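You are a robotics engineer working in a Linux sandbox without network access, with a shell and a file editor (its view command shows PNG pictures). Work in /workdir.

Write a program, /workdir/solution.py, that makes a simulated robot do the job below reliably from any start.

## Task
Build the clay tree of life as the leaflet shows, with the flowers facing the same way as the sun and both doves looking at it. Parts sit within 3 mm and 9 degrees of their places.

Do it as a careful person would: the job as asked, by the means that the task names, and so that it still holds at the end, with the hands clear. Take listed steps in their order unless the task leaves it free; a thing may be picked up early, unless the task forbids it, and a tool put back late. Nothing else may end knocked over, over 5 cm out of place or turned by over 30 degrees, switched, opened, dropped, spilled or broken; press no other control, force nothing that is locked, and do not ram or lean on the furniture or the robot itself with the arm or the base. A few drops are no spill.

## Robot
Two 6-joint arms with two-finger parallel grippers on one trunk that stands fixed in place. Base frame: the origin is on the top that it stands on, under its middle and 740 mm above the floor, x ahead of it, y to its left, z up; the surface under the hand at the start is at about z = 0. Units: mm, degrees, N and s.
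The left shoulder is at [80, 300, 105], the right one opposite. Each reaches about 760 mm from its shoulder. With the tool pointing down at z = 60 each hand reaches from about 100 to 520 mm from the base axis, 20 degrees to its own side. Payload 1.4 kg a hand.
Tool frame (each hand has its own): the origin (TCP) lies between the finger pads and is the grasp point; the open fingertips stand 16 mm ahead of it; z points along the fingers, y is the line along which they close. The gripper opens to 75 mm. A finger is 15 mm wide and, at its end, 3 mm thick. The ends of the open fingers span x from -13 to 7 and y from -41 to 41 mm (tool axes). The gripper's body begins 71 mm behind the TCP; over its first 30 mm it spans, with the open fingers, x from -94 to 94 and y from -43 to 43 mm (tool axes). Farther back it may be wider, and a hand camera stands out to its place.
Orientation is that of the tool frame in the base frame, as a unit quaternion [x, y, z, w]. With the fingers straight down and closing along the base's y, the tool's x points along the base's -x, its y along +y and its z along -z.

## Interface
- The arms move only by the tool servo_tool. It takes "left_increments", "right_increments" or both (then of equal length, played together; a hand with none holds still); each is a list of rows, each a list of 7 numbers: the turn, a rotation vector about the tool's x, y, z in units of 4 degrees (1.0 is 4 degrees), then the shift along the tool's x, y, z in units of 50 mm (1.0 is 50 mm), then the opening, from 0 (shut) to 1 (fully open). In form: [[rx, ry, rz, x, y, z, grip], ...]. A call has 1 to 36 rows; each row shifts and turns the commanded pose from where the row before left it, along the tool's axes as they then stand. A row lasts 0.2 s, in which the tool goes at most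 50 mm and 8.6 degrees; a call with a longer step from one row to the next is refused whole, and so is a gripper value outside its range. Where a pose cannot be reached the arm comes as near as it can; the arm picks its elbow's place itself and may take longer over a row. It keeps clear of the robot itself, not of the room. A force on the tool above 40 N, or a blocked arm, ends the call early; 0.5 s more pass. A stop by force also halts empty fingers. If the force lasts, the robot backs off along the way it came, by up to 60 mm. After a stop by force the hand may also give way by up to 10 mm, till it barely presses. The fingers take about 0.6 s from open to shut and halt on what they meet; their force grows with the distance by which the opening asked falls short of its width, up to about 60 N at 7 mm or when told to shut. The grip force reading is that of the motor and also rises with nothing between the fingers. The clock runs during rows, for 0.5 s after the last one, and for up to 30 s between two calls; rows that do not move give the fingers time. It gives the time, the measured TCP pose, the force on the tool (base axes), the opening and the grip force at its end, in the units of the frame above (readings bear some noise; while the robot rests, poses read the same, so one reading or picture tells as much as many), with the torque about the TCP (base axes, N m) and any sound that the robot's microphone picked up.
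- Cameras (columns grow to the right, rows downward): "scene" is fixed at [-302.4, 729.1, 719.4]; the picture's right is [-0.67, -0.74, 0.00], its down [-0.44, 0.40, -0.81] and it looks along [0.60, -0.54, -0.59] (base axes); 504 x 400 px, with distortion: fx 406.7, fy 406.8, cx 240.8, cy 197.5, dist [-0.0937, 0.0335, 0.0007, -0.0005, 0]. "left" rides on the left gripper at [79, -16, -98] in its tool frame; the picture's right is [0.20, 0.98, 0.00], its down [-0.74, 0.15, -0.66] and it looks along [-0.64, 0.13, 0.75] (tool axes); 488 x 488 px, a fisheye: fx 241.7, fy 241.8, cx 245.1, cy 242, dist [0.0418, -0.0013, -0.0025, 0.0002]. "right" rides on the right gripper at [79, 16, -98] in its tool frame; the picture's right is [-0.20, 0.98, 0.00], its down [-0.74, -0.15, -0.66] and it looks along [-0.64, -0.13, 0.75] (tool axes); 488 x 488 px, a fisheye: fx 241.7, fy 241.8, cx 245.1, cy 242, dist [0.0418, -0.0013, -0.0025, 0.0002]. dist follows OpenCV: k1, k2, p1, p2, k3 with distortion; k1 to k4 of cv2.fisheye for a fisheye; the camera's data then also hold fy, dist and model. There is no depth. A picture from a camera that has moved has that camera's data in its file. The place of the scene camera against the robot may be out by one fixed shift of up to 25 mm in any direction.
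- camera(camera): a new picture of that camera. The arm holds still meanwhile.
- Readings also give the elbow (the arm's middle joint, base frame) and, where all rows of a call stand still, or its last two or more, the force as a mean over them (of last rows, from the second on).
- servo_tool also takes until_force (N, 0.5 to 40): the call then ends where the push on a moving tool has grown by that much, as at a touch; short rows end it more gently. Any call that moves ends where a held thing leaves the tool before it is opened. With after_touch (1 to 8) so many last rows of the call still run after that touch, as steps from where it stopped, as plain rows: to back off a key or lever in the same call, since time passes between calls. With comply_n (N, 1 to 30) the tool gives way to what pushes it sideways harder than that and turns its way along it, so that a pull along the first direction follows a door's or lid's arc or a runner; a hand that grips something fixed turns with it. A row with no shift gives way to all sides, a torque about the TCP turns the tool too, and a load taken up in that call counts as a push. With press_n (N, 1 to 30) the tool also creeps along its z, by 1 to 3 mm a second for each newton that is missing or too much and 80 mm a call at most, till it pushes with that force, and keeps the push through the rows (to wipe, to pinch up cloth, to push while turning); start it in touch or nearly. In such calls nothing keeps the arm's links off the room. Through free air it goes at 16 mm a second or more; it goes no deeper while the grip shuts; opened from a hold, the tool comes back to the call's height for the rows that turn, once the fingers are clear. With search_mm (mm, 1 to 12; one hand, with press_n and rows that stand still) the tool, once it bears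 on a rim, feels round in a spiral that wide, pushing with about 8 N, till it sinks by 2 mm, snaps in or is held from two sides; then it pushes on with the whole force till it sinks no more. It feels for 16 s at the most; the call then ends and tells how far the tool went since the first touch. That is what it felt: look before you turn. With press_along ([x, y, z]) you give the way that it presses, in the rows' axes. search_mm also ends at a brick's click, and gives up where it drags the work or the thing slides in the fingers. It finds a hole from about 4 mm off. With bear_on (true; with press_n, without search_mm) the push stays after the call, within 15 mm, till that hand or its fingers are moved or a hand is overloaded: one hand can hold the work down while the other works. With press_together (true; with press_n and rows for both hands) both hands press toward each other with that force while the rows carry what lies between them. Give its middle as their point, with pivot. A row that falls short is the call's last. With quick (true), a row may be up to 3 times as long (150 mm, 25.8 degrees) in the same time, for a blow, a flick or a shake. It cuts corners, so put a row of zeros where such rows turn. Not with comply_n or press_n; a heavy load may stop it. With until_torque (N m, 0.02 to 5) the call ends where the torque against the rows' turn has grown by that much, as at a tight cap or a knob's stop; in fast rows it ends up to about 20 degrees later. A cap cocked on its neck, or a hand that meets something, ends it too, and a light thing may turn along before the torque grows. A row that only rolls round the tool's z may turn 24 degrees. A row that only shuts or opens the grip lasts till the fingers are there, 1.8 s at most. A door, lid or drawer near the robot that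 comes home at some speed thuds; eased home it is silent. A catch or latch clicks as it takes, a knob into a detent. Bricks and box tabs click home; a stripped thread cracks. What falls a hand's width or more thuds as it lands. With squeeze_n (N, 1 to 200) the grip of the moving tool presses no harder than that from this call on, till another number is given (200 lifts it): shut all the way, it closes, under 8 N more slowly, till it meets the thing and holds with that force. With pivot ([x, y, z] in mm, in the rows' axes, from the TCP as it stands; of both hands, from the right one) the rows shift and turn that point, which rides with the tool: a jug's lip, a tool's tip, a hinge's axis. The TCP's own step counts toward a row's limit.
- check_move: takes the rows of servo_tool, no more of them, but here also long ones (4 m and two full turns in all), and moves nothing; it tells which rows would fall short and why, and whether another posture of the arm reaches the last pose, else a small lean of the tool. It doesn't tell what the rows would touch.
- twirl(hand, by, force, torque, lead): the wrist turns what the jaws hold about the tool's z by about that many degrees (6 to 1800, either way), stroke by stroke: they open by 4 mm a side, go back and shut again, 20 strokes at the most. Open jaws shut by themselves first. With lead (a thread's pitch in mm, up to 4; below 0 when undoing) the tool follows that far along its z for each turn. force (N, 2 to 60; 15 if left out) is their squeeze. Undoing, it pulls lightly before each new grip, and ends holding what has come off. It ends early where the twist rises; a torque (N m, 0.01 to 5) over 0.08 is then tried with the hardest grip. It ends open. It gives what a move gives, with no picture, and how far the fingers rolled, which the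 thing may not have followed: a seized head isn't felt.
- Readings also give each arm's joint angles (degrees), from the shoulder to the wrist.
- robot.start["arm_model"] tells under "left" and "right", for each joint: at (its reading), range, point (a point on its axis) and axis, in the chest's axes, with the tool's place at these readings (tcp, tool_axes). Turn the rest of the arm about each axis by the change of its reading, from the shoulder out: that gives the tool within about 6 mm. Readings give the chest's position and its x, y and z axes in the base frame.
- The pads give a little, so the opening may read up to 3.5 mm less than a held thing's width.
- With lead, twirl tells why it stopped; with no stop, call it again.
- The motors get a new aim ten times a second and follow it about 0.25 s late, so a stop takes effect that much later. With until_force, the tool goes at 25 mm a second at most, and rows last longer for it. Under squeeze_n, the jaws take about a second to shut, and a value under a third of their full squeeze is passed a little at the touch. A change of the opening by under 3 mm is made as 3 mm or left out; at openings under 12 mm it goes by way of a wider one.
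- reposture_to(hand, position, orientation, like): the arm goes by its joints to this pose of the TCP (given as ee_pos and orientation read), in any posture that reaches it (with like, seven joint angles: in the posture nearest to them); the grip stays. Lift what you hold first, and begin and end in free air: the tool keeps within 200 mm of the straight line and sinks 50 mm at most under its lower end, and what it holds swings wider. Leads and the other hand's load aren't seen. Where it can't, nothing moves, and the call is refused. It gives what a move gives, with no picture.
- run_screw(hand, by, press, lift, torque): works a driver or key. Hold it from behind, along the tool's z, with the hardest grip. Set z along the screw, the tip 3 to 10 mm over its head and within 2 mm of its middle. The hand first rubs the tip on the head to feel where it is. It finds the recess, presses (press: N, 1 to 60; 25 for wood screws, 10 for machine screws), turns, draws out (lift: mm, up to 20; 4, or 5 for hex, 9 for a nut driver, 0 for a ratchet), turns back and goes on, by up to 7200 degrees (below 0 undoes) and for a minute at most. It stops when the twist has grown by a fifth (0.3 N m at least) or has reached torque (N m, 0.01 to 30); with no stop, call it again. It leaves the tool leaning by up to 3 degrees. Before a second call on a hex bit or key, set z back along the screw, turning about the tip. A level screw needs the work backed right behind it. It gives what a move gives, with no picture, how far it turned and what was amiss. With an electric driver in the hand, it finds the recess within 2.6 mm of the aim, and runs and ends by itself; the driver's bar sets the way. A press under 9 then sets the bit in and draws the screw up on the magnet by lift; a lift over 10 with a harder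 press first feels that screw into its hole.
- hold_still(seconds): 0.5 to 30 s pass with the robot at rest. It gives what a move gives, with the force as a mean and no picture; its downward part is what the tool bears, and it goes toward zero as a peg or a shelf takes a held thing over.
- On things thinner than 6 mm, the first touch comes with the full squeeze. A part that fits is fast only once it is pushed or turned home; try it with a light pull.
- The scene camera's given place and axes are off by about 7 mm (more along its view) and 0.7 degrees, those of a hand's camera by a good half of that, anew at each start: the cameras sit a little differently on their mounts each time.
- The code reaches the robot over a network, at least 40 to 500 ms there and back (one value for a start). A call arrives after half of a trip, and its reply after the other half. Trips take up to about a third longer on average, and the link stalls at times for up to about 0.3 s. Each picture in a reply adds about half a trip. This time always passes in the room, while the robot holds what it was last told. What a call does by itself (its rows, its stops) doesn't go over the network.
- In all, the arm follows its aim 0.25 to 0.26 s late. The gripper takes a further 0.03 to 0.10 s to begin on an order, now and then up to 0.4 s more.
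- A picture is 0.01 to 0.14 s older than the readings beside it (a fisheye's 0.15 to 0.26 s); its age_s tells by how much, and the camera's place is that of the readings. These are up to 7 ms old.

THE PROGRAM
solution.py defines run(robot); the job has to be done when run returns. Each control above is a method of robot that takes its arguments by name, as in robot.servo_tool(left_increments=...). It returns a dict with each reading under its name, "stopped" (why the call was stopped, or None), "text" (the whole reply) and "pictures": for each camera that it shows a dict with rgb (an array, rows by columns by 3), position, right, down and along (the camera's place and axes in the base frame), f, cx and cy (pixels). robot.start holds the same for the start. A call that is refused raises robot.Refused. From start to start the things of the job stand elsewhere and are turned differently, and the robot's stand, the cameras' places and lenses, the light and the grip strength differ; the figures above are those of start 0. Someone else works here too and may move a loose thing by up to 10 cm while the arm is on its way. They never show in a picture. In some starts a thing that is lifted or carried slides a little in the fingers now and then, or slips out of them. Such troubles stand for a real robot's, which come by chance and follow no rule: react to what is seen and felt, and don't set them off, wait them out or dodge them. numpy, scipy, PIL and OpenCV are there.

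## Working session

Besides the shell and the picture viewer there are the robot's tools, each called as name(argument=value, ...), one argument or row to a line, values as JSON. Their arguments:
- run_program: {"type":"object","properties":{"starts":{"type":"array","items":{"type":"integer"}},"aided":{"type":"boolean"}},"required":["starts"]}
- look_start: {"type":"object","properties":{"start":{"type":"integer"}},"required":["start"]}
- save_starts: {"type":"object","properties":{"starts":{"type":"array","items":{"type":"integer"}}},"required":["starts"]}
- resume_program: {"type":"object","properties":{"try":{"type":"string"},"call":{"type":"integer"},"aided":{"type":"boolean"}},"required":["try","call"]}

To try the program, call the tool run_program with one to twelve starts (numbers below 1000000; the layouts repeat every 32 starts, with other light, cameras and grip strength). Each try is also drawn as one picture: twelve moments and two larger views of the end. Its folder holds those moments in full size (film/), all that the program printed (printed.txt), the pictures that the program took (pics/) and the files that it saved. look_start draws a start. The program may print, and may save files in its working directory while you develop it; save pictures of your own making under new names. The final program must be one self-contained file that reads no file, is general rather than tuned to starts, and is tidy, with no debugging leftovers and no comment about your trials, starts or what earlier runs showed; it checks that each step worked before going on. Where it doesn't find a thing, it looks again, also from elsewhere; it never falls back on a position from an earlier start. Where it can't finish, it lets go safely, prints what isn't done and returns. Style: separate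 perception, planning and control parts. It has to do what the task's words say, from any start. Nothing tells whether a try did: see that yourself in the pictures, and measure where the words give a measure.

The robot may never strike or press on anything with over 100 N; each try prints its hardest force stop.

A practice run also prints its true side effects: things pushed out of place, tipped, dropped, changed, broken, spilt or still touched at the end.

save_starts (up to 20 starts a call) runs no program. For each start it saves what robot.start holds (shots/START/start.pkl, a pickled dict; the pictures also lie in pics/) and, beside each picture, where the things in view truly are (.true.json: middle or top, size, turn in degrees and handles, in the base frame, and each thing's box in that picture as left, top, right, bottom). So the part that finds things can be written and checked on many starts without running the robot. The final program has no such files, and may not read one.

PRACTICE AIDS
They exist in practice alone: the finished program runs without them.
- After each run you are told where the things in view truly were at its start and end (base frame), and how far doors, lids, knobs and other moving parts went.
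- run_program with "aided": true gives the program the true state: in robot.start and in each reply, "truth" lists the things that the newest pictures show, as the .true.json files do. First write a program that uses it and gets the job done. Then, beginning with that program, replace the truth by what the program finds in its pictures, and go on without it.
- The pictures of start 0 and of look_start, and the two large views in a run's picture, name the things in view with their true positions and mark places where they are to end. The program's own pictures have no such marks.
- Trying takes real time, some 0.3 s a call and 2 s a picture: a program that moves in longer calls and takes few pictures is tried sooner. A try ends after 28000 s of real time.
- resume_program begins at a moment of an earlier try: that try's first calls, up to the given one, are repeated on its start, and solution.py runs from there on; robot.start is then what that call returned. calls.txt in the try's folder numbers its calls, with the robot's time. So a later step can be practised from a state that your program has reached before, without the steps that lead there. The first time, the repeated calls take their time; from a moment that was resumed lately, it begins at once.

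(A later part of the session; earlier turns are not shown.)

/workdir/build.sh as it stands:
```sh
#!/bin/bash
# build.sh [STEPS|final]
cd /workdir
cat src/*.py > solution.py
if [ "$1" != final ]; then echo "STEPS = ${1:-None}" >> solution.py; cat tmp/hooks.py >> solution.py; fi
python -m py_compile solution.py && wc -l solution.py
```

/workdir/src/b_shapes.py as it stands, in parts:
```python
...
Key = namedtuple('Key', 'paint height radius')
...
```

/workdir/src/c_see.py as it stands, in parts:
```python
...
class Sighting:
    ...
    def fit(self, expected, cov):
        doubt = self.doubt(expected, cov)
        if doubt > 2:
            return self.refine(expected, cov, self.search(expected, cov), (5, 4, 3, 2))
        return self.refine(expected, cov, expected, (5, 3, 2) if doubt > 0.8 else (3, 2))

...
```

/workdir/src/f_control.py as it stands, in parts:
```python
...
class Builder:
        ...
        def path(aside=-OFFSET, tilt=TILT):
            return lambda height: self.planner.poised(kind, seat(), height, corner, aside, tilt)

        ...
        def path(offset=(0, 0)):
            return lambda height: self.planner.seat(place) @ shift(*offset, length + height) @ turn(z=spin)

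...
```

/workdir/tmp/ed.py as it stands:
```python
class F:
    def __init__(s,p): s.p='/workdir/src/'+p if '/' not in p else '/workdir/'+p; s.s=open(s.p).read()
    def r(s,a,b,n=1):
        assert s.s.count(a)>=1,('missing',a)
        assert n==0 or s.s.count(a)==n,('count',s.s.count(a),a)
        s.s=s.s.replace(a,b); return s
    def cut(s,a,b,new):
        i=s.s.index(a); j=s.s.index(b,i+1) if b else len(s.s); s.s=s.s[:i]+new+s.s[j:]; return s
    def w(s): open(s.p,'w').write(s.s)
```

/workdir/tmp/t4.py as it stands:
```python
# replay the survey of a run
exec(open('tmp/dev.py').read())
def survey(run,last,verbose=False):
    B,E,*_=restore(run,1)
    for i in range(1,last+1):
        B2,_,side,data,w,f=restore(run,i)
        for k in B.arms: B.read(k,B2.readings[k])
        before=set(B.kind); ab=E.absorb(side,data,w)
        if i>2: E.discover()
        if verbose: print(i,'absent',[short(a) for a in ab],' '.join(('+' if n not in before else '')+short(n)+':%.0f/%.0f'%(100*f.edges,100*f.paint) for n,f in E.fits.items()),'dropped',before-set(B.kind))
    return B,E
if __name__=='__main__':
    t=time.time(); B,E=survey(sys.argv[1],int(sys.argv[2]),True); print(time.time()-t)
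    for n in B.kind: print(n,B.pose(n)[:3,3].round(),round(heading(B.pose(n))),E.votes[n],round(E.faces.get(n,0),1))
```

View /workdir/start0/pics/000_scene.png

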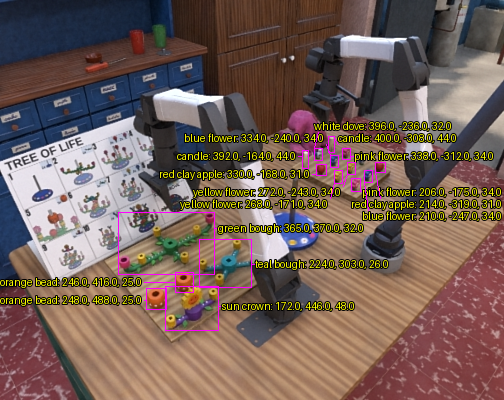

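```bash
cd /workdir; cat > tmp/e1.py <<'E'
import sys; sys.path.insert(0,'/workdir/tmp')
from ed import F
F('b_shapes.py').r("Key = namedtuple('Key', 'paint height radius')","Key = namedtuple('Key', 'paint height radius edges', defaults=[0.6])").r("Key(CREAM, 70, 6)","Key(CREAM, 70, 6, 0.77)").r("key       the patch of paint by which it is spotted","key       the patch of paint by which it is spotted, and the share of its edges that must match").w()
F('d_belief.py').r("fit.edges > 0.6 and fit.paint > 0.65","fit.edges > kind.key.edges and fit.paint > 0.65").r("""            self.votes[name] = self.votes.get(name, 0) + (name in seen and fit.edges > 0.5) - (name in absent)
""","""            if name != side:
                self.votes[name] += (name in seen and fit.edges > trial.kind[name].key.edges - 0.1) - (name in absent)
""").w()
E
python tmp/e1.py; python tmp/t4.py 012_start1 10 | tail -22; ./build.sh
```

```text
1 absent [] +le:95/99 dropped set()
2 absent [] +ri:62/73 dropped set()
3 absent [] +le:98/100 +grbo1:82/96 +be1:87/98 +be2:66/97 +yefl1:69/92 dropped set()
1832 solution.pyTraceback (most recent call last):
  File "/workdir/tmp/t4.py", line 13, in <module>
    t=time.time(); B,E=survey(sys.argv[1],int(sys.argv[2]),True); print(time.time()-t)
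                       ~~~~~~^^^^^^^^^^^^^^^^^^^^^^^^^^^^^^^^^^^
  File "/workdir/tmp/t4.py", line 8, in survey
    before=set(B.kind); ab=E.absorb(side,data,w)
                           ~~~~~~~~^^^^^^^^^^^^^
  File "/workdir/src/d_belief.py", line 294, in absorb
    self.votes[name] += (name in seen and fit.edges > trial.kind[name].key.edges - 0.1) - (name in absent)
                        ~~~~~~~~~~~~~~~~~~~~~~~~~~~~~~~~~~~~~~~~~~~~~~~~~~~~~~~~~~~~~~~~^~~~~~~~~~~~~~~~~~
TypeError: numpy boolean subtract, the `-` operator, is not supported, use the bitwise_xor, the `^` operator, or the logical_xor function instead.
```

```bash
cd /workdir; sed -i 's/self.votes\[name\] += (name in seen and fit.edges > trial.kind\[name\].key.edges - 0.1) - (name in absent)/self.votes[name] += int(name in seen and fit.edges > trial.kind[name].key.edges - 0.1) - (name in absent)/' src/d_belief.py; python tmp/t4.py 012_start1 10 | tail -32; ./build.sh
```

```text
1 absent [] +le:95/99 dropped set()
2 absent [] +ri:62/73 dropped set()
3 absent [] +le:98/100 +grbo1:82/96 +be1:87/98 +be2:66/97 +yefl1:69/92 dropped set()
4 absent ['yefl1'] +le:94/97 grbo1:83/96 be1:89/100 be2:86/100 +cr1:84/92 dropped {'yellow flower 1'}
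5 absent [] +le:81/81 grbo1:82/92 cr1:87/87 be1:84/100 be2:82/100 dropped set()
6 absent [] +le:89/85 grbo1:71/92 +fo1:80/88 +tebo1:79/94 dropped set()
7 absent [] +ri:87/85 +pifl1:69/79 +blfl1:77/81 +ap1:85/99 +do1:87/93 +do2:83/85 +ca1:91/100 +ca2:91/100 dropped set()
8 absent [] +ri:86/84 fo1:75/86 do1:84/91 pifl1:76/82 blfl1:76/79 ap1:85/98 do2:87/82 ca1:95/100 ca2:91/100 +pifl2:61/88 +yefl1:61/84 +yefl2:61/83 +blfl2:76/82 +ap2:96/100 dropped set()
9 absent [] +ri:95/93 fo1:72/89 ap1:93/100 blfl1:77/76 do1:72/90 yefl1:44/88 yefl2:58/89 do2:86/92 pifl1:72/79 ca1:93/100 ca2:88/100 dropped set()
10 absent [] +ri:97/91 fo1:82/87 yefl1:68/84 ap1:82/98 do2:82/88 blfl1:79/81 pifl2:87/95 ca2:84/100 grbo1:66/84 dropped set()
31.93577551841736
green bough 1 [364. 366.   9.] -5 4 0
bead 1 [248. 420.   9.] 0 2 0
bead 2 [254. 491.   9.] 0 2 0
crown 1 [175. 455.   9.] -5 1 0
foot 1 [226.  88.   1.] -1 3 0
teal bough 1 [218. 309.   9.] -5 0 0
pink flower 1 [ 341. -307.   22.] -2 2 0.6
blue flower 1 [ 342. -234.   22.] 0 3 1.1
apple 1 [ 343. -162.   22.] 0 3 0
dove 1 [ 279. -306.   22.] -1 2 0
dove 2 [ 404. -235.   22.] 0 3 0
candle 1 [ 402. -307.    5.] 0 2 0
candle 2 [ 405. -164.    5.] 0 3 0
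pink flower 2 [ 219. -160.   22.] 0 1 0
yellow flower 1 [ 281. -161.   22.] 0 2 0
yellow flower 2 [ 280. -234.   22.] 0 1 0
blue flower 2 [ 218. -233.   22.] -1 0 0
apple 2 [ 217. -305.   22.] 0 0 0
1832 solution.py
```

run_program(
  starts=[1,2],
)

```text
start 1: the program ran to its end; ended at 313 s after 121 calls; force stops 0; side effects: none; picture: runs/015_start1/film.png
truly, at the start (base frame, mm): green bough middle [354.0, 370.0, 32.0], turned -94.0 degrees; teal bough middle [209.0, 310.0, 26.0], turned -94.0 degrees; sun crown middle [164.0, 456.0, 48.0], turned -94.0 degrees; orange bead middle [242.0, 494.0, 25.0], turned -94.0 degrees; orange bead middle [237.0, 422.0, 25.0], turned -94.0 degrees; candle middle [402.0, -159.0, 44.0], turned -90.0 degrees; candle middle [402.0, -303.0, 44.0], turned -90.0 degrees; pink flower middle [340.0, -303.0, 34.0], turned -90.0 degrees; pink flower middle [216.0, -159.0, 34.0], turned -90.0 degrees; red clay apple middle [340.0, -159.0, 31.0], turned -90.0 degrees; red clay apple middle [216.0, -303.0, 31.0], turned -90.0 degrees; yellow flower middle [278.0, -231.0, 34.0], turned -90.0 degrees; yellow flower middle [278.0, -159.0, 34.0], turned -90.0 degrees; blue flower middle [216.0, -231.0, 34.0], turned -90.0 degrees; blue flower middle [340.0, -231.0, 34.0], turned -90.0 degrees; white dove middle [402.0, -231.0, 32.0], turned -90.0 degrees
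truly, at the end (base frame, mm): green bough middle [220.0, 90.0, 57.0], turned 90.0 degrees; teal bough middle [209.0, 310.0, 26.0], turned -94.0 degrees; sun crown middle [165.0, 456.0, 48.0], turned -94.0 degrees; orange bead middle [242.0, 494.0, 25.0], turned -94.0 degrees; orange bead middle [237.0, 422.0, 25.0], turned -94.0 degrees; candle middle [402.0, -159.0, 44.0], turned -90.0 degrees; candle middle [402.0, -303.0, 44.0], turned -90.0 degrees; pink flower middle [340.0, -303.0, 34.0], turned -90.0 degrees; pink flower middle [216.0, -159.0, 34.0], turned -90.0 degrees; red clay apple middle [282.0, 90.0, 76.0], turned -88.0 degrees; red clay apple middle [216.0, -303.0, 31.0], turned -90.0 degrees; yellow flower middle [278.0, -231.0, 34.0], turned -90.0 degrees; yellow flower middle [278.0, -159.0, 34.0], turned -90.0 degrees; blue flower middle [216.0, -231.0, 34.0], turned -90.0 degrees; blue flower middle [340.0, -231.0, 34.0], turned -90.0 degrees; white dove middle [402.0, -231.0, 32.0], turned -90.0 degrees
TROUBLE in pick there is no clear way
TROUBLE in pick there is no clear way
TROUBLE in pick there is no clear way
TROUBLE in pick there is no clear way
TROUBLE in pick there is no clear way
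TROUBLE in fill no apple could be picked up
Stopped, since no apple could be picked up. Not done: apple, pink flower, pink flower, candle, candle, bead, teal bough, yellow flower, yellow flower, blue flower, blue flower, bead, crown, dove, dove
calls 121 looks 33 real 252 cpu 128

start 2: the program ran to its end; ended at 377 s after 144 calls; force stops 0; side effects: none; picture: runs/015_start2/film.png
truly, at the start (base frame, mm): green bough middle [365.0, 369.0, 32.0], turned -91.0 degrees; teal bough middle [224.0, 301.0, 26.0], turned -91.0 degrees; sun crown middle [171.0, 444.0, 48.0], turned -91.0 degrees; orange bead middle [247.0, 485.0, 25.0], turned -91.0 degrees; orange bead middle [246.0, 413.0, 25.0], turned -91.0 degrees; candle middle [374.0, -179.0, 44.0], turned -91.0 degrees; candle middle [372.0, -323.0, 44.0], turned -91.0 degrees; pink flower middle [310.0, -322.0, 34.0], turned -91.0 degrees; pink flower middle [188.0, -176.0, 34.0], turned -91.0 degrees; red clay apple middle [312.0, -178.0, 31.0], turned -91.0 degrees; red clay apple middle [186.0, -319.0, 31.0], turned -91.0 degrees; yellow flower middle [249.0, -249.0, 34.0], turned -91.0 degrees; yellow flower middle [250.0, -177.0, 34.0], turned -91.0 degrees; blue flower middle [187.0, -247.0, 34.0], turned -91.0 degrees; blue flower middle [311.0, -250.0, 34.0], turned -91.0 degrees; white dove middle [373.0, -251.0, 32.0], turned -91.0 degrees
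truly, at the end (base frame, mm): green bough middle [220.0, 90.0, 57.0], turned -90.0 degrees; teal bough middle [224.0, 301.0, 26.0], turned -91.0 degrees; sun crown middle [171.0, 444.0, 48.0], turned -91.0 degrees; orange bead middle [247.0, 485.0, 25.0], turned -91.0 degrees; orange bead middle [246.0, 413.0, 25.0], turned -91.0 degrees; candle middle [374.0, -179.0, 44.0], turned -91.0 degrees; candle middle [372.0, -323.0, 44.0], turned -91.0 degrees; pink flower middle [310.0, -322.0, 34.0], turned -91.0 degrees; pink flower middle [188.0, -176.0, 34.0], turned -91.0 degrees; red clay apple middle [282.0, 90.0, 76.0], turned -88.0 degrees; red clay apple middle [186.0, -319.0, 31.0], turned -91.0 degrees; yellow flower middle [249.0, -249.0, 34.0], turned -91.0 degrees; yellow flower middle [250.0, -177.0, 34.0], turned -91.0 degrees; blue flower middle [187.0, -247.0, 34.0], turned -91.0 degrees; blue flower middle [311.0, -250.0, 34.0], turned -91.0 degrees; white dove middle [373.0, -251.0, 32.0], turned -91.0 degrees
TROUBLE in fill no apple can be brought to its place
Stopped, since no apple can be brought to its place. Not done: apple, pink flower, pink flower, candle, candle, bead, teal bough, yellow flower, yellow flower, blue flower, blue flower, bead, crown, dove, dove
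calls 144 looks 40 real 218 cpu 76
```

```bash
cd /workdir; sed -n '/FILL green/,$p' runs/015_start1/log.txt | cut -c1-230
```

```text
[35 141s] FILL green bough [ 0.   0.  34.2]
[35 141s] PLAN green bough 1 left [62.  0. 27.] yaw 90 pitch 30 spin -180 score -1.05
[35 141s] pick
[36 147s]     l 17 [425.5 354.8  82.7] lag [-0.3  0.9 -1.1] F [-0.3  0.3 -0.3] w 34.3 
[37 147s] look 17 left absent [] le:83/84 grbo1:74/94 cr1:79/63 tebo1:75/90 be1:93/95 be2:95/98 
[38 150s]     l 1 [425.  355.6  62. ] lag [ 0.3  0.2 -0.4] F [ 0.7 -1.1  0.9] w 34.3 
[39 150s] look 18 left absent [] le:83/88 grbo1:73/94 cr1:80/70 tebo1:78/93 be1:94/99 be2:81/96 
[40 154s]     l 1 [426.  356.4  42. ] lag [-0.6 -0.4 -0.5] F [-0.3  0.4  0.4] w 34.3 
[41 154s] look 19 left absent [] le:82/88 grbo1:68/93 cr1:78/88 tebo1:64/88 be2:88/95 be1:79/97 
[42 157s]     l 0 [424.4 357.2  41.8] lag [-0.1 -0.9 -0.1] F [-2.6  0.2  0. ] w 18.5 
[43 160s]     l 1 [427.7 358.   70.9] lag [-3.4 -0.6  2.9] F [-0.4  0.3 -2.4] w 18.2 inhand [11.9 62.1 31.5]
[44 160s] look 20 left absent [] grbo1:74/94 cr1:80/84 tebo1:85/89 be2:90/94 be1:88/96 inhand [12.3 62.  31.4]
[44 160s] thread
[47 182s]     l 46 [158.   98.9 218.6] lag [ 5.8 -4.4 -2.9] F [ 0.6 -0.9 -1.4] w 18.2 tip [-6.8  4.6 13.2] lean [ 1.4 -1.2] yaw 0.2 inhand [12.3 62.  31.4]
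[48 182s] look 21 left absent [] grbo1:74/93 fo1:79/90 tip [-5.9  5.9 12.3] lean [ 1.4 -1.6] yaw 0.4 inhand [12.3 61.9 31.4]
[48 182s] line_up
[49 184s]     l 1 [164.4  94.8 208.7] lag [-0.5  0.2  0.2] F [ 0.2 -0.7 -0.6] w 18.2 tip [ 0.5 -0.2  5. ] lean [-0.1  0.3] yaw 0.3 inhand [12.3 61.9 31.4]
[50 184s] look 22 left absent [] grbo1:74/94 fo1:80/90 tip [-0.2 -0.6  4.8] lean [0.1 0.2] yaw 0.2 inhand [12.3 61.9 31.4]
[50 184s] lower
[51 186s]     l 1 [165.1  95.  206. ] lag [-1.1  0.1 -0.2] F [-0.7 -0.1 -2.3] w 18.2 tip [ 1.2 -0.4  2.2] lean [-0.1 -0.1] yaw -0.3 inhand [12.3 61.9 31.4]
[52 188s]     l 1 [162.8  95.5 202. ] lag [ 1.1 -0.3  0.8] F [ 0.9 -0.5 -0.3] w 18.2 tip [-1.1 -0.2 -1.7] lean [-0.1  0.1] yaw -0.5 inhand [12.3 61.9 31.4]
[53 189s]     l 1 [162.7  95.7 200.8] lag [ 1.2 -0.6  0.1] F [ 1.3 -1.3 -1.2] w 18.2 tip [-1.2  0.1 -2.8] lean [-0.2  0.2] yaw -0.4 inhand [12.3 61.9 31.4]
[54 190s]     l 1 [162.7  95.2 198.3] lag [ 1.2 -0.   0.6] F [ 0.8  0.6 -0.3] w 18.2 tip [-1.2 -0.5 -5.3] lean [-0.2  0.2] yaw -0.4 inhand [12.3 61.9 31.4]
[55 191s]     l 1 [163.3  95.8 195.3] lag [ 0.6 -0.7  0.6] F [ 0.2 -1.7 -0.4] w 18.2 tip [-0.6  0.4 -8.5] lean [-0.1  0.1] yaw -0.2 inhand [12.3 61.9 31.4]
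[56 191s] look 23 left absent [] grbo1:75/94 fo1:79/91 tip [-0.3  0.6 -8.4] lean [-0.2 -0. ] yaw -0.2 inhand [12.4 61.9 31.5]
[56 191s] lower
[57 193s]     l 1 [164.   95.7 193.8] lag [-0.  -0.6  0.1] F [ 0.2 -0.5 -1.4] w 18.2 tip [  0.    0.6 -10.1] lean [ 0.1 -0. ] yaw -0.0 inhand [12.4 61.9 31.5]
[58 195s]     l 1 [162.7  94.7 185.2] lag [ 1.1  0.3 -0.6] F [ 0.3  0.  -1.2] w 18.2 tip [ -1.3  -0.4 -18.7] lean [ 0.1 -0. ] yaw -0.0 inhand [12.4 61.9 31.5]
[59 197s]     l 1 [162.9  94.5 175. ] lag [0.9 0.5 0.3] F [ 1.8 -0.4 -1.1] w 18.2 tip [ -1.1  -0.4 -29.1] lean [ 0.2 -0.2] yaw 0.0 inhand [12.4 61.9 31.5]
[60 199s]     l 1 [163.3  94.5 165.3] lag [0.5 0.6 0.6] F [-0.1 -0.5 -2.5] w 18.2 tip [ -0.7  -0.4 -38.8] lean [ 0.3 -0.2] yaw 0.1 inhand [12.4 61.9 31.5]
[61 201s]     l 1 [163.   94.3 156.9] lag [ 0.8  0.8 -0.3] F [ 0.2 -0.3 -1. ] w 18.2 tip [ -1.   -0.5 -47.2] lean [ 0.3 -0.2] yaw 0.2 inhand [12.4 61.9 31.5]
[62 202s]     l 1 [163.1  94.  147.6] lag [ 0.6  1.  -0.4] F [-0.3 -0.3 -0.6] w 18.2 tip [ -0.9  -0.5 -56.6] lean [ 0.4 -0.4] yaw 0.3 inhand [12.4 61.9 31.5]
[63 202s] look 24 left absent [] grbo1:76/91 fo1:75/87 tip [ -0.1   0.2 -56.2] lean [ 0.3 -0.6] yaw 0.5 inhand [12.4 61.9 31.5]
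[63 202s] lower
[64 204s]     l 1 [163.5  95.  145.3] lag [0.3 0.1 0.7] F [ 0.5  0.  -0.3] w 18.2 tip [ -0.3   0.1 -58.5] lean [-0.  -0.2] yaw 0.1 inhand [12.4 61.9 31.5]
[65 206s]     l 1 [163.8  95.1 136.1] lag [-0.1 -0.1  0.6] F [ 0.3 -0.2 -0.7] w 18.2 tip [ -0.1  -0.1 -67.8] lean [ 0.1 -0. ] yaw -0.1 inhand [12.4 61.9 31.5]
[66 208s]     l 1 [164.1  95.2 127.2] lag [-0.3 -0.2  0.2] F [-1.5  0.3 -1.5] w 18.2 tip [  0.2   0.2 -76.9] lean [ 0.3 -0. ] yaw 0.0 inhand [12.4 61.9 31.5]
[67 210s]     l 1 [164.1  95.1 118.1] lag [-0.3 -0.2  0. ] F [ 0.2 -1.2 -0.5] w 18.2 tip [  0.    0.1 -86.2] lean [0.5 0. ] yaw -0.0 inhand [12.4 61.9 31.5]
[68 212s]     l 1 [163.8  94.9 107.4] lag [0.  0.1 1.5] F [ 0.  -0.7  0. ] w 18.2 tip [ -0.2  -0.1 -96.9] lean [ 0.4 -0.1] yaw -0.0 inhand [12.4 61.9 31.5]
[69 213s]     l 1 [163.8  95.   98. ] lag [0.1 0.  1.6] F [ 0.4 -0.4 -0.7] w 18.2 tip [  -0.3   -0.3 -106.4] lean [0.5 0.1] yaw -0.2 inhand [12.4 61.9 31.5]
[70 213s] look 25 left absent [] grbo1:74/92 fo1:70/86 tip [  -0.2    0.2 -106.2] lean [0.5 0. ] yaw -0.1 inhand [12.4 61.9 31.5]
[70 213s] lower
[71 216s]     l 1 [163.4  95.1  97. ] lag [ 0.5 -0.1 -0.8] F [-0.2  1.1 -0.4] w 18.2 tip [  -0.7   -0.2 -107.3] lean [0.5 0. ] yaw -0.2 inhand [12.4 61.9 31.5]
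[72 217s]     l 1 [163.4  94.7  90.2] lag [0.3 0.3 0.7] F [1.  0.2 0. ] w 18.2 tip [  -0.3   -0.5 -113.5] lean [-0.1  0.2] yaw -0.0 inhand [12.4 61.9 31.5]
[73 219s]     l 1 [163.1  94.6  84.7] lag [0.6 0.4 0.9] F [-0.3 -0.5 -0.4] w 18.2 tip [  -0.6   -0.3 -119. ] lean [-0.1  0. ] yaw 0.1 inhand [12.4 61.9 31.5]
[74 220s]     l 1 [163.7  94.8  80.1] lag [-0.   0.2  0.4] F [-0.6  0.1 -1.9] w 18.2 tip [   0.1   -0.  -123.6] lean [-0.1  0.1] yaw 0.2 inhand [12.4 61.9 31.5]
[75 222s]     l 1 [163.5  94.6  75.2] lag [0.1 0.3 0.1] F [-1.6  0.3 -0.2] w 18.2 tip [  -0.1   -0.2 -128.6] lean [-0.  0.] yaw 0.1 inhand [12.4 61.9 31.5]
[76 223s]     l 1 [162.8  94.2  69.9] lag [0.8 0.8 0.1] F [-0.9  1.1 -0.3] w 18.2 tip [  -0.8   -0.9 -133.8] lean [-0.2  0.1] yaw -0.0 inhand [12.4 61.9 31.5]
[76 223s] push_home
[77 225s]     l 1 [163.6  94.9  68.3] lag [-4.7  4.2 -1. ] F [-2.   2.1  0.5] w 18.2 tip [  -0.1    0.3 -135.4] lean [-0.1 -0.2] yaw 0.3 inhand [12.4 61.9 31.5]
[78 227s]     l 1 [163.3  94.9  68.1] lag [-4.4  4.2 -2.5] F [0.  1.2 3.8] w 18.2 tip [  -0.4    0.1 -135.7] lean [-0.  -0.1] yaw 0.1 inhand [12.4 61.9 31.5]
[79 228s]     l 1 [162.7  94.6  67.3] lag [-6.4  6.6 -3.2] F [-1.6  1.8  9.1] w 18.2 tip [  -0.9   -0.2 -136.5] lean [-0.  -0.1] yaw 0.1 inhand [12.4 61.9 31.5]
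[80 229s]     l 1 [162.3  94.4  67.2] lag [-6.   6.8 -3.9] F [-1.8  2.9  9.8] w 18.2 tip [  -1.3   -0.4 -136.5] lean [-0.1 -0.2] yaw 0.1 inhand [12.4 61.9 31.5]
[81 232s]     l 1 [163.2  93.7  67.2] lag [-0.2  1.8 -0.3] F [-3.5  3.7  3.8] w 18.5 tip [  -0.4   -1.1 -136.4] lean [-0.2  0.1] yaw 0.2 inhand [12.4 61.9 31.5]
[81 232s] release
[82 234s]     l 0 [162.8  94.3  67.3] lag [ 0.2  1.2 -0.4] F [-0.2 -0.2  0.1] w 34.3 tip [  -0.8   -0.5 -136.3] lean [-0.2  0.1] yaw 0.2 inhand [12.4 61.9 31.5]
[83 237s]     l 1 [168.6  88.2  99. ] lag [-6.3  5.6 -1.5] F [ 0.3  0.4 -0.8] w 34.3 
[84 237s] look 26 left absent [] le:65/80 fo1:68/82 grbo1:83/95 
[84 237s] PLACED green bough 1 [ 0.2 -0.1  0.1] [-0.1 -0.1  1.2] holder [ 0.1  0.1 -1.5]
[84 237s] FILL apple [62.1  0.  32.3]
[84 237s] PLAN apple 1 left [ 0  0 19] yaw -105 pitch 50 spin 0 score -1.64
[84 237s] pick
[86 256s]     l 50 [ 344.6 -155.3   79.6] lag [-0.6 -0.9  3.6] F [ 2.1 -2.   0.7] w 44.6 
[87 256s] look 27 left absent ['blue flower 2'] le:52/64 ca3:95/100 ap1:88/88 yefl2:59/64 pifl2:63/59 yefl1:71/72 do2:58/77 ca2:94/100 ap2:71/82 do1:64/74 blfl1:76/88 pifl1:83/75 
[88 259s]     l 1 [ 343.3 -154.9   65. ] lag [ 0.9 -1.  -1.8] F [ 1.1 -1.   0.6] w 44.6 
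[89 260s]     l 1 [ 344.5 -156.7   64.7] lag [-0.2  0.8 -1.5] F [-2.2  2.2 -0.3] w 44.6 
[90 262s]     l 1 [ 343.4 -155.9   61.2] lag [0.9 0.  1.9] F [ 1.3 -0.3  0. ] w 44.6 
[91 263s]     l 1 [ 344.9 -156.4   62.1] lag [-0.5  0.5  1. ] F [-0.6  0.7 -1. ] w 44.6 
[92 263s] look 28 left absent [] le:46/59 ca3:88/100 ap1:81/87 yefl2:62/62 pifl2:63/62 do2:57/77 yefl1:63/70 ca2:92/100 do1:84/79 ap2:76/85 blfl2:50/78 blfl1:84/77 
[93 266s]     l 1 [ 343.8 -156.1   47.5] lag [ 0.3 -0.1 -4.5] F [-1.1 -0.3  0.8] w 44.6 
[94 267s]     l 1 [ 344.6 -155.8   42.5] lag [-0.3 -0.3  0.5] F [ 0.1 -0.5  1.4] w 44.6 
[95 267s] look 29 left absent [] le:41/57 ap1:64/82 ca3:79/100 yefl2:56/81 pifl2:75/92 do2:57/81 do1:74/71 yefl1:68/88 ap2:72/75 ca2:90/100 blfl2:51/63 
[96 271s]     l 0 [ 344.9 -156.1   43.3] lag [-0.3  0.1  0.4] F [-2.7  1.2 -0.2] w 27.4 
[97 274s]     l 1 [ 345.6 -157.4   72.2] lag [-1.   0.7  2.7] F [-0.6 -1.3 -1.8] w 27.4 inhand [12.7 -0.  18.4]
[98 274s] look 30 left absent ['blue flower 1'] ap1:81/82 ca3:94/100 yefl2:73/87 pifl2:75/88 yefl1:73/68 do2:59/76 ca2:93/100 ap2:84/83 blfl2:57/80 do1:74/76 inhand [11.6 -0.3 19.2]
[98 274s] plug
[99 282s]     l 23 [286.9  97.7 125.4] lag [ 0.5 -1.4  1.5] F [ 2.1 -1.   0.5] w 27.4 tip [ 0.3  0.2 23.8] lean [-5.2  4.8] yaw 0.4 inhand [11.6 -0.3 19.2]
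[100 282s] look 31 left absent [] le:71/83 ap1:82/89 fo1:76/85 grbo1:76/93 tip [-0.5 -0.2 24.5] lean [-5.3  5. ] yaw -0.8 inhand [11.4 -0.2 19.4]
[100 282s] line_up
[101 284s]     l 1 [287.   95.8 107.1] lag [ 1.5  0.6 -0.4] F [ 0.5  1.1 -0.6] w 27.4 tip [-0.2 -2.1  5.7] lean [-4.7  5.1] yaw -0.4 inhand [11.4 -0.2 19.4]
[102 286s]     l 1 [287.9  96.3 106.6] lag [0.6 0.1 0.2] F [ 0.5  0.1 -0.3] w 27.4 tip [ 0.7 -1.5  5.2] lean [-4.7  5. ] yaw -0.1 inhand [11.4 -0.2 19.4]
[103 286s] look 32 left absent [] le:83/92 ap1:74/84 fo1:78/87 grbo1:72/91 tip [ 1.2 -0.7  5. ] lean [-4.7  4.8] yaw -0.3 inhand [11.5 -0.2 19.3]
[103 286s] lower
[104 288s]     l 1 [290.4  96.7 105.3] lag [-2.1 -0.5 -1.5] F [-0.3  0.2  0.8] w 27.4 tip [ 3.8 -1.   4. ] lean [-5.4  5. ] yaw -0.1 inhand [11.5 -0.2 19.3]
[105 289s]     l 1 [287.   95.7 100.6] lag [1.3 0.5 0.7] F [-0.5  0.3 -0.5] w 27.4 tip [-0.1 -2.  -0.7] lean [-4.6  5. ] yaw 0.4 inhand [11.5 -0.2 19.3]
[106 290s]     l 1 [287.2  95.9 100.1] lag [1.1 0.3 0. ] F [0.5 0.7 1.1] w 27.4 tip [ 0.1 -1.8 -1.2] lean [-4.5  5. ] yaw 0.4 inhand [11.5 -0.2 19.3]
[107 292s]     l 1 [286.6  95.8  99.6] lag [ 1.6  0.5 -0.7] F [1.2 0.4 0.4] w 27.4 tip [-0.5 -2.  -1.7] lean [-4.5  5. ] yaw 0.4 inhand [11.5 -0.2 19.3]
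[108 293s]     l 1 [286.7  95.8  97.5] lag [1.5 0.5 0.2] F [1.1 0.2 0.2] w 27.4 tip [-0.2 -2.  -3.8] lean [-4.7  5. ] yaw 0.4 inhand [11.5 -0.2 19.3]
[109 294s]     l 1 [286.7  95.7  97. ] lag [ 1.5  0.5 -0.5] F [0.9 0.9 0. ] w 27.4 tip [-0.2 -2.  -4.3] lean [-4.7  5. ] yaw 0.4 inhand [11.5 -0.2 19.3]
[110 296s]     l 1 [289.3  95.9  96.6] lag [ 1.   1.1 -1.1] F [-2.7 -0.5 -0.9] w 27.4 tip [-0.6  1.4 -5.4] lean [-0.1 -0.2] yaw 0.3 inhand [11.5 -0.2 19.3]
[110 296s] push_home
[111 298s]     l 1 [290.   96.7  93.5] lag [ 0.6  2.7 -1.5] F [-2.1 -1.4 -1.5] w 27.4 tip [ 0.   2.6 -8.6] lean [ 0.2 -0.9] yaw 0.6 inhand [11.5 -0.2 19.3]
[112 299s]     l 1 [289.   96.2  90.9] lag [ 1.5  3.2 -2.1] F [ 0.7 -1.2  0.5] w 27.4 tip [ -0.9   2.2 -11.2] lean [ 0.1 -1.1] yaw 0.4 inhand [11.5 -0.2 19.3]
[113 301s]     l 1 [289.9  97.   89.1] lag [ 0.7  2.4 -2.8] F [ 0.3 -0.5  2.4] w 27.4 tip [  0.    2.9 -13. ] lean [-0. -1.] yaw 0.6 inhand [11.5 -0.2 19.3]
[114 302s]     l 1 [289.6  95.1  88.2] lag [ 0.8  4.4 -3.7] F [0.8 0.7 4.3] w 27.4 tip [ -0.3   0.7 -13.9] lean [-0.  -0.5] yaw 0.3 inhand [11.5 -0.2 19.3]
[115 303s]     l 1 [289.6  94.9  88.1] lag [ 0.8  4.6 -4.5] F [-0.1  0.7  4. ] w 27.4 tip [ -0.3   0.4 -13.9] lean [ 0.  -0.3] yaw 0.3 inhand [11.5 -0.2 19.3]
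[116 305s]     l 1 [290.1  94.4  87.2] lag [ 0.6  7.6 -5.7] F [0.9 0.1 5.5] w 27.4 tip [  0.3  -0.2 -14.9] lean [-0.1 -0.2] yaw 0.4 inhand [11.5 -0.2 19.3]
[117 306s]     l 1 [290.3  94.4  87. ] lag [ 0.4  7.6 -6.4] F [ 0.5 -1.   6.1] w 27.4 tip [  0.5  -0.2 -15.1] lean [-0.1 -0.2] yaw 0.4 inhand [11.5 -0.2 19.3]
[118 308s]     l 1 [289.9  93.3  88. ] lag [-0.1  2.  -1.5] F [-2.6  0.7  0.2] w 27.4 tip [  0.1  -1.6 -14. ] lean [0.  0.4] yaw 0.1 inhand [11.5 -0.2 19.3]
[118 308s] release
[119 310s]     l 0 [289.6  93.3  87.8] lag [ 0.2  2.  -1.3] F [-0.7 -0.3 -0.4] w 44.2 tip [ -0.2  -1.6 -14.2] lean [0.  0.4] yaw 0.1 inhand [11.5 -0.2 19.3]
[120 312s]     l 1 [289.1  92.3 116. ] lag [0.2 0.6 1.6] F [ 1.2 -0.3 -1.1] w 44.2 
[121 312s] look 33 left absent [] le:79/90 fo1:76/81 grbo1:76/94 ap1:81/92 
[121 312s] PLACED apple 1 [-0.1  0.2  0.9] [-1.2 -0.3  0.4] holder [0.1 0.2 0. ]
[121 312s] FILL apple [-62.1   0.   32.3]
[121 312s] PLAN apple 2 left [ 0  0 19] yaw -60 pitch 50 spin 0 score -1.89
[121 312s] pick
[121 312s] TROUBLE in pick there is no clear way
[121 312s] PLAN apple 2 left [ 0  0 19] yaw -60 pitch 50 spin 0 score -1.89
[121 312s] pick
[121 312s] TROUBLE in pick there is no clear way
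[121 312s] PLAN apple 2 left [ 0  0 19] yaw -60 pitch 50 spin 0 score -1.89
[121 312s] pick
[121 312s] TROUBLE in pick there is no clear way
[121 312s] PLAN apple 2 left [ 0  0 19] yaw -60 pitch 50 spin 0 score -1.89
[121 312s] pick
[121 312s] TROUBLE in pick there is no clear way
[121 312s] PLAN apple 2 left [ 0  0 19] yaw -60 pitch 50 spin 0 score -1.89
[121 312s] pick
[121 312s] TROUBLE in pick there is no clear way
[121 312s] TROUBLE in fill no apple could be picked up
```

```bash
cd /workdir; grep -v "^\[[0-9]* [0-9]*s\]     " runs/015_start2/log.txt | cut -c1-230; sed -n '/FILL apple/,$p' runs/015_start2/log.txt | grep "^\[[0-9]* [0-9]*s\]     " | cut -c1-230 | tail -40
```

```text
[0 0s] look 1 left absent [] le:95/98 
[1 4s] look 2 right absent [] ri:67/75 
[4 10s] look 3 left absent [] le:96/100 
[4 10s] found green bough 1 [359.7 371.8   9. ] 0 0.84 0.95
[4 10s] found bead 1 [240.6 487.3   9. ] 0 0.83 0.99
[4 10s] found bead 2 [240.4 415.5   9. ] 0 0.86 0.99
[6 22s] look 4 left absent [] le:92/97 grbo1:85/96 be2:74/100 be1:83/99 
[6 22s] found crown 1 [164.5 446.6   9. ] -1 0.83 0.92
[8 33s] look 5 left absent [] le:93/98 grbo1:81/92 cr1:85/93 be2:78/100 be1:91/100 
[8 33s] found teal bough 1 [218.9 302.8   8.9] -1 0.81 0.93
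[10 44s] look 6 left absent [] le:90/88 grbo1:72/94 tebo1:80/95 
[10 44s] found foot 1 [214.4  91.6   0. ] 0 0.81 0.90
[13 57s] look 7 right absent [] ri:94/90 
[13 57s] found pink flower 1 [ 293.5 -325.7   22. ] -2 0.62 0.86
[13 57s] found yellow flower 1 [ 232.5 -242.6   22. ] -2 0.83 0.96
[13 57s] found yellow flower 2 [ 238.4 -176.3   22.1] -3 0.95 0.96
[13 57s] found blue flower 1 [ 296.3 -250.2   22. ] -2 0.79 0.87
[13 57s] found apple 1 [ 299.2 -178.    22. ] 0 0.93 1.00
[13 57s] found dove 1 [ 231.4 -319.7   22. ] -2 0.69 0.93
[13 57s] found dove 2 [ 357.6 -252.2   22. ] -3 0.89 0.92
[13 57s] found candle 1 [ 355.6 -323.8    5. ] 0 0.92 1.00
[13 57s] found candle 2 [ 362.  -180.4    5. ] 0 0.89 1.00
[15 67s] look 8 right absent [] ri:94/88 do1:79/94 yefl1:65/86 blfl1:84/81 ap1:79/98 pifl1:74/87 do2:90/85 yefl2:58/87 ca1:92/100 ca2:90/100 
[15 67s] found pink flower 2 [ 179.2 -173.1   22. ] -7 0.90 0.96
[15 67s] found apple 2 [ 173.2 -318.1   22. ] 0 0.98 1.00
[17 76s] look 9 right absent [] ri:88/90 fo1:78/87 do1:81/91 ap2:89/100 yefl1:62/87 blfl1:81/84 yefl2:60/84 pifl1:75/86 ap1:90/100 do2:89/82 pifl2:70/93 ca1:91/100 ca2:92/100 
[17 76s] found blue flower 2 [ 174.7 -247.9   22. ] -2 0.78 0.89
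[19 81s] look 10 right absent [] ri:96/94 fo1:81/91 grbo1:75/83 ap1:95/100 do2:85/90 blfl1:70/88 yefl2:49/94 ca1:92/100 ca2:93/100 pifl1:74/90 
[22 91s] look 11 left absent [] le:95/98 grbo1:82/94 
[24 98s] look 12 left absent [] le:86/86 fo1:88/89 grbo1:73/93 tebo1:86/94 
[27 108s] look 13 left absent [] le:97/95 grbo1:85/93 be1:84/100 be2:96/100 cr1:59/88 
[30 116s] look 14 right absent [] ri:88/92 do2:84/91 ca1:88/100 ca2:87/100 pifl1:83/96 ap1:95/100 
[32 124s] look 15 right absent [] ri:98/94 fo1:75/87 yefl2:54/86 yefl1:63/88 ap1:95/100 blfl1:78/84 do2:87/87 pifl2:62/92 ca1:92/100 pifl1:68/83 ca2:92/100 
[35 134s] look 16 right absent [] ri:76/84 do2:90/93 ca1:91/100 pifl1:89/94 
[39 148s] look 17 left absent [] le:75/85 fo1:82/85 grbo1:91/92 tebo1:76/91 
[42 162s] look 18 left absent [] le:75/82 grbo1:82/91 be1:82/100 cr1:78/96 
[45 173s] look 19 left absent [] le:92/97 fo1:79/88 tebo1:90/93 grbo1:77/91 cr1:87/94 be2:91/100 be1:97/100 
[49 186s] look 20 right absent [] ri:79/65 fo1:82/83 yefl2:65/85 pifl2:70/86 blfl1:69/81 ap1:80/98 do2:88/84 ca2:91/100 yefl1:84/88 
[52 202s] look 21 right absent [] ri:71/57 
[55 211s] look 22 right absent [] ri:87/91 fo1:76/87 ap2:98/100 do1:84/92 yefl1:61/85 blfl1:78/82 pifl1:70/85 ap1:90/98 blfl2:80/95 yefl2:66/86 do2:89/89 pifl2:78/92 ca1:92/100 ca2:91/100 
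[56 216s] green bough 1 [358.9 364.9   8.8] -2 10 0
[56 216s] bead 1 [242.  483.6   8.9] 0 5 0
[56 216s] bead 2 [239.9 411.6   9. ] 0 4 0
[56 216s] crown 1 [165.8 442.9   9. ] -2 4 0
[56 216s] teal bough 1 [216.9 299.    9.1] -2 4 0
[56 216s] foot 1 [209.8  88.3   0.4] -1 8 0
[56 216s] pink flower 1 [ 293.9 -324.5   22.1] -2 7 1.4
[56 216s] yellow flower 1 [ 234.4 -250.8   21.8] -1 5 0
[56 216s] yellow flower 2 [ 236.6 -178.5   22.2] -2 6 0
[56 216s] blue flower 1 [ 296.4 -252.6   21.9] -2 6 2.5
[56 216s] apple 1 [ 298.6 -180.6   22. ] -2 7 0
[56 216s] dove 1 [ 232.2 -322.4   22. ] -2 3 0
[56 216s] dove 2 [ 358.1 -254.5   22. ] -2 8 0
[56 216s] candle 1 [ 355.3 -325.9    4.6] 0 7 0
[56 216s] candle 2 [ 359.9 -182.9    4.9] 0 7 0
[56 216s] pink flower 2 [ 174.5 -176.3   22.4] -4 4 0
[56 216s] apple 2 [ 170.4 -320.4   22. ] -2 2 0
[56 216s] blue flower 2 [ 172.5 -248.4   21.9] -2 1 0
[56 216s] FILL green bough [ 0.   0.  34.2]
[56 216s] PLAN green bough 1 left [62.  0. 27.] yaw -90 pitch 25 spin 0 score -0.69
[56 216s] pick
[58 224s] look 23 left absent [] le:61/62 grbo1:73/90 tebo1:80/85 fo1:81/82 be2:84/94 
[60 227s] look 24 left absent [] le:75/76 grbo1:77/91 tebo1:77/85 fo1:82/86 
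[62 230s] look 25 left absent [] le:78/90 grbo1:74/93 tebo1:74/86 fo1:81/85 
[66 238s] look 26 left absent [] grbo1:77/92 fo1:88/88 tebo1:75/83 inhand [ 10.  -62.1  30.9]
[66 238s] thread
[69 252s] look 27 left absent [] grbo1:74/92 fo1:70/90 tip [ 1.8  0.4 17.1] lean [ 0.4 -0.3] yaw 0.1 inhand [ 10.1 -62.1  30.9]
[69 252s] line_up
[71 254s] look 28 left absent [] grbo1:78/91 fo1:68/89 tip [-0.5  0.2  5.7] lean [ 0.3 -0.4] yaw -0.2 inhand [ 10.1 -62.1  30.9]
[71 254s] lower
[77 262s] look 29 left absent [] grbo1:80/90 fo1:62/85 tip [-0.1 -0.6 -8.1] lean [-0.1  0.1] yaw -0.0 inhand [ 10.1 -62.1  30.9]
[77 262s] lower
[84 272s] look 30 left absent [] grbo1:80/89 fo1:61/80 tip [ -0.4  -0.6 -57.3] lean [-0.3  0.4] yaw -0.1 inhand [ 10.1 -62.1  30.9]
[84 272s] lower
[91 283s] look 31 left absent [] grbo1:80/90 fo1:63/82 tip [  -0.3    0.2 -103.7] lean [-0.   0.1] yaw 0.1 inhand [ 10.1 -62.   30.9]
[91 283s] lower
[97 293s] push_home
[103 303s] release
[106 307s] look 32 left absent [] le:93/99 fo1:72/84 grbo1:83/90 
[106 307s] PLACED green bough 1 [-0.3  0.2  0.2] [-0.   0.1 -1. ] holder [-0.2  0.1 -0.1]
[106 307s] FILL apple [62.1  0.  32.3]
[106 307s] PLAN apple 1 left [ 0  0 19] yaw -105 pitch 45 spin 0 score -1.61
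[106 307s] pick
[108 319s] look 33 left absent [] le:60/72 ap1:93/91 ca2:95/100 yefl2:71/70 pifl2:58/60 yefl1:75/70 do2:70/79 blfl2:63/57 ca1:94/100 ap2:87/85 blfl1:82/79 do1:81/89 pifl1:61/75 
[110 322s] look 34 left absent [] le:40/63 ap1:89/86 ca2:92/100 yefl2:64/67 pifl2:60/62 do2:63/81 yefl1:76/74 blfl2:72/59 ap2:80/85 ca1:89/100 blfl1:85/91 do1:88/87 pifl1:73/68 
[114 328s] look 35 left absent [] le:36/58 ap1:68/84 ca2:96/100 yefl2:56/60 pifl2:70/90 do2:66/77 blfl2:57/77 yefl1:55/86 do1:80/80 ap2:61/80 
[119 336s] look 36 left absent [] ap1:76/82 ca2:93/100 yefl2:66/88 pifl2:70/90 yefl1:70/70 do2:63/83 blfl2:69/81 ca1:96/100 ap2:70/85 do1:66/77 inhand [10.2  0.9 19.3]
[119 336s] plug
[121 342s] look 37 left absent [] le:66/90 ap1:80/85 fo1:79/81 grbo1:80/92 tip [ 0.1  3.9 27.1] lean [ 5. -5.] yaw -0.1 inhand [10.2  0.9 19.2]
[121 342s] line_up
[124 347s] look 38 left absent [] le:73/91 ap1:76/81 fo1:77/85 grbo1:78/90 tip [-0.4  2.1  5.8] lean [ 4.8 -4.9] yaw -0.1 inhand [10.3  0.9 19.1]
[126 349s] look 39 left absent [] le:79/92 ap1:81/84 fo1:78/81 grbo1:78/90 tip [-1.9  0.8  5. ] lean [ 5. -5.] yaw -0.3 inhand [10.3  0.9 19.1]
[126 349s] lower
[135 362s] push_home
[141 373s] release
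[144 377s] look 40 left absent [] le:78/93 fo1:78/80 grbo1:78/94 ap1:87/88 
[144 377s] PLACED apple 1 [-0.1  0.2  0.9] [-1.  -0.1  0.8] holder [ 0.2  0.2 -1.2]
[144 377s] FILL apple [-62.1   0.   32.3]
[144 377s] TROUBLE in fill no apple can be brought to its place
[107 319s]     l 19 [ 301.4 -174.3   83.7] lag [-1.1 -1.1  0. ] F [-0.8  2.6 -0.6] w 44.2 
[109 322s]     l 1 [ 300.4 -176.    65. ] lag [-0.2  0.7 -1.3] F [ 0.8 -1.   0.7] w 44.2 
[111 325s]     l 1 [ 299.3 -175.6   44.8] lag [ 0.8  0.4 -1.2] F [ 0.8 -0.4  0.8] w 44.2 
[112 326s]     l 1 [ 299.6 -174.9   41.2] lag [ 0.6 -0.3  2.5] F [ 0.5 -1.3 -0.2] w 44.2 
[113 328s]     l 1 [ 300.4 -175.2   42.8] lag [-0.1 -0.   0.9] F [-0.4  0.5 -1.2] w 44.2 
[115 330s]     l 1 [ 301.7 -176.8   48.2] lag [-1.4  1.6 -4.4] F [-1.6  1.  -0.3] w 44.2 
[116 331s]     l 1 [ 300.5 -174.3   43.4] lag [-0.1 -0.7  0.4] F [-1.4  1.6 -1.1] w 44.2 
[117 334s]     l 0 [ 300.1 -174.5   42.6] lag [ 0.4 -0.5  1.2] F [-1.3  1.5 -0.3] w 27.3 
[118 336s]     l 1 [ 299.9 -175.    71.5] lag [0.3 0.2 3.2] F [ 0.2 -0.2 -0.9] w 27.3 inhand [10.2 -0.  19.1]
[120 342s]     l 17 [277.3  94.2 128.8] lag [-1.7 -1.4 -1.6] F [ 1.8 -0.7  0.1] w 27.3 tip [ 0.9  3.5 27.1] lean [ 4.7 -5.2] yaw 0.5 inhand [10.2  0.9 19.3]
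[122 345s]     l 1 [274.4  92.6 107.7] lag [ 0.9 -0.6 -0.5] F [0.7 0.4 0.5] w 27.3 tip [-2.1  1.9  6.1] lean [ 4.8 -4.9] yaw -0.5 inhand [10.2  0.9 19.2]
[123 347s]     l 1 [275.4  91.5 107. ] lag [-0.3  0.5  0.1] F [-0.3  0.1  0.2] w 27.3 tip [-1.1  0.8  5.3] lean [ 4.9 -4.8] yaw 0.1 inhand [10.2  0.9 19.2]
[125 349s]     l 1 [274.4  91.2 106.7] lag [0.4 0.4 0.2] F [1.7 0.4 0.5] w 27.3 tip [-1.9  0.9  5.2] lean [ 5. -5.] yaw -0.2 inhand [10.3  0.9 19.1]
[127 351s]     l 1 [274.5  91.5 103.9] lag [0.2 0.1 0.2] F [ 0.1 -0.9 -0.3] w 27.3 tip [-1.8  1.2  2.4] lean [ 5.2 -4.9] yaw -0.1 inhand [10.3  0.9 19.1]
[128 353s]     l 1 [274.2  91.6 101.9] lag [ 0.5  0.  -0.3] F [ 2.1 -0.6  0.8] w 27.3 tip [-2.   1.2  0.3] lean [ 5.  -4.8] yaw 0.0 inhand [10.3  0.9 19.1]
[129 354s]     l 1 [274.5  91.3 101.4] lag [ 0.2  0.3 -1.1] F [1.9 0.  3.9] w 27.3 tip [-1.7  0.7 -0.2] lean [ 5.  -4.5] yaw -0.0 inhand [10.3  0.9 19.1]
[130 355s]     l 1 [274.2  90.6 101.3] lag [ 0.5  1.1 -2.3] F [1.9 0.8 4.6] w 27.3 tip [-2.  -0.2 -0.2] lean [ 5.  -4.2] yaw 0.1 inhand [10.3  0.9 19.1]
[131 356s]     l 1 [274.9  91.  101.3] lag [ 0.8  4.  -3.2] F [-1.  -0.1  1.9] w 27.3 tip [-1.3  0.3 -0.3] lean [ 5.2 -4.4] yaw 0.2 inhand [10.3  0.9 19.1]
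[132 358s]     l 1 [276.8  91.7  99.5] lag [ 0.7  1.5 -1.4] F [-1.   0.1  0.5] w 27.3 tip [ 0.7  1.7 -2.1] lean [ 5.  -5.4] yaw 0.2 inhand [10.3  0.9 19.1]
[133 359s]     l 1 [276.9  92.2  97.8] lag [ 0.6  1.  -1.5] F [-0.1 -0.3  1. ] w 27.3 tip [ 0.8  2.2 -3.8] lean [ 5.  -5.5] yaw 0.4 inhand [10.3  0.9 19.1]
[134 361s]     l 1 [275.7  95.1  94. ] lag [-0.2  0.1  0.5] F [ 1.5 -0.8  0. ] w 27.3 tip [ 1.   4.2 -7.7] lean [ 2.6 -4. ] yaw 0.6 inhand [10.3  0.9 19.1]
[135 362s]     l 1 [274.1  96.3  90.6] lag [-0.7 -0.4  0.8] F [ 1.1 -0.4  0.5] w 27.3 tip [  0.8   3.8 -10.9] lean [ 0.3 -1.3] yaw 0.8 inhand [10.3  0.9 19.1]
[136 364s]     l 1 [273.8  96.4  88. ] lag [-0.3  2.1 -2.3] F [1.  0.  3.8] w 27.3 tip [  0.7   3.5 -13.5] lean [-0.  -0.8] yaw 0.5 inhand [10.3  0.9 19.1]
[137 366s]     l 1 [273.8  94.9  87.3] lag [-0.3  3.6 -4.3] F [0.  0.4 5.3] w 27.3 tip [  0.8   1.7 -14.1] lean [-0.2 -0.3] yaw 0.5 inhand [10.3  0.9 19.1]
[138 367s]     l 1 [273.5  94.3  87. ] lag [ 0.   4.2 -4.6] F [0.6 1.  5.3] w 27.3 tip [  0.5   1.  -14.4] lean [-0.2 -0.3] yaw 0.3 inhand [10.3  0.9 19.1]
[139 369s]     l 1 [274.2  94.6  86.1] lag [-0.4  9.1 -8.7] F [-0.5  0.1  9.5] w 27.3 tip [  1.3   1.5 -15.3] lean [-0.2 -0.4] yaw 0.6 inhand [10.3  0.9 19.1]
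[140 370s]     l 1 [274.   94.   85.9] lag [-0.2  9.7 -9.4] F [ 1.4  1.7 11.9] w 27.3 tip [  1.1   0.8 -15.5] lean [-0.2 -0.2] yaw 0.5 inhand [10.3  0.9 19.1]
[141 373s]     l 1 [273.5  92.   87.2] lag [-0.3  1.9 -2.1] F [-0.7  1.7  2.9] w 27.3 tip [  0.3  -1.7 -14.1] lean [0.2 0.6] yaw 0.3 inhand [10.3  0.9 19.1]
[142 374s]     l 0 [272.7  92.6  86.2] lag [ 0.5  1.4 -1. ] F [0.9 0.  0.5] w 44.2 tip [ -0.5  -1.2 -15.2] lean [0.2 0.6] yaw 0.3 inhand [10.3  0.9 19.1]
[143 377s]     l 1 [272.7  91.8 114. ] lag [-0.1  0.7  2. ] F [-0.2  0.6 -0.4] w 44.2 
```

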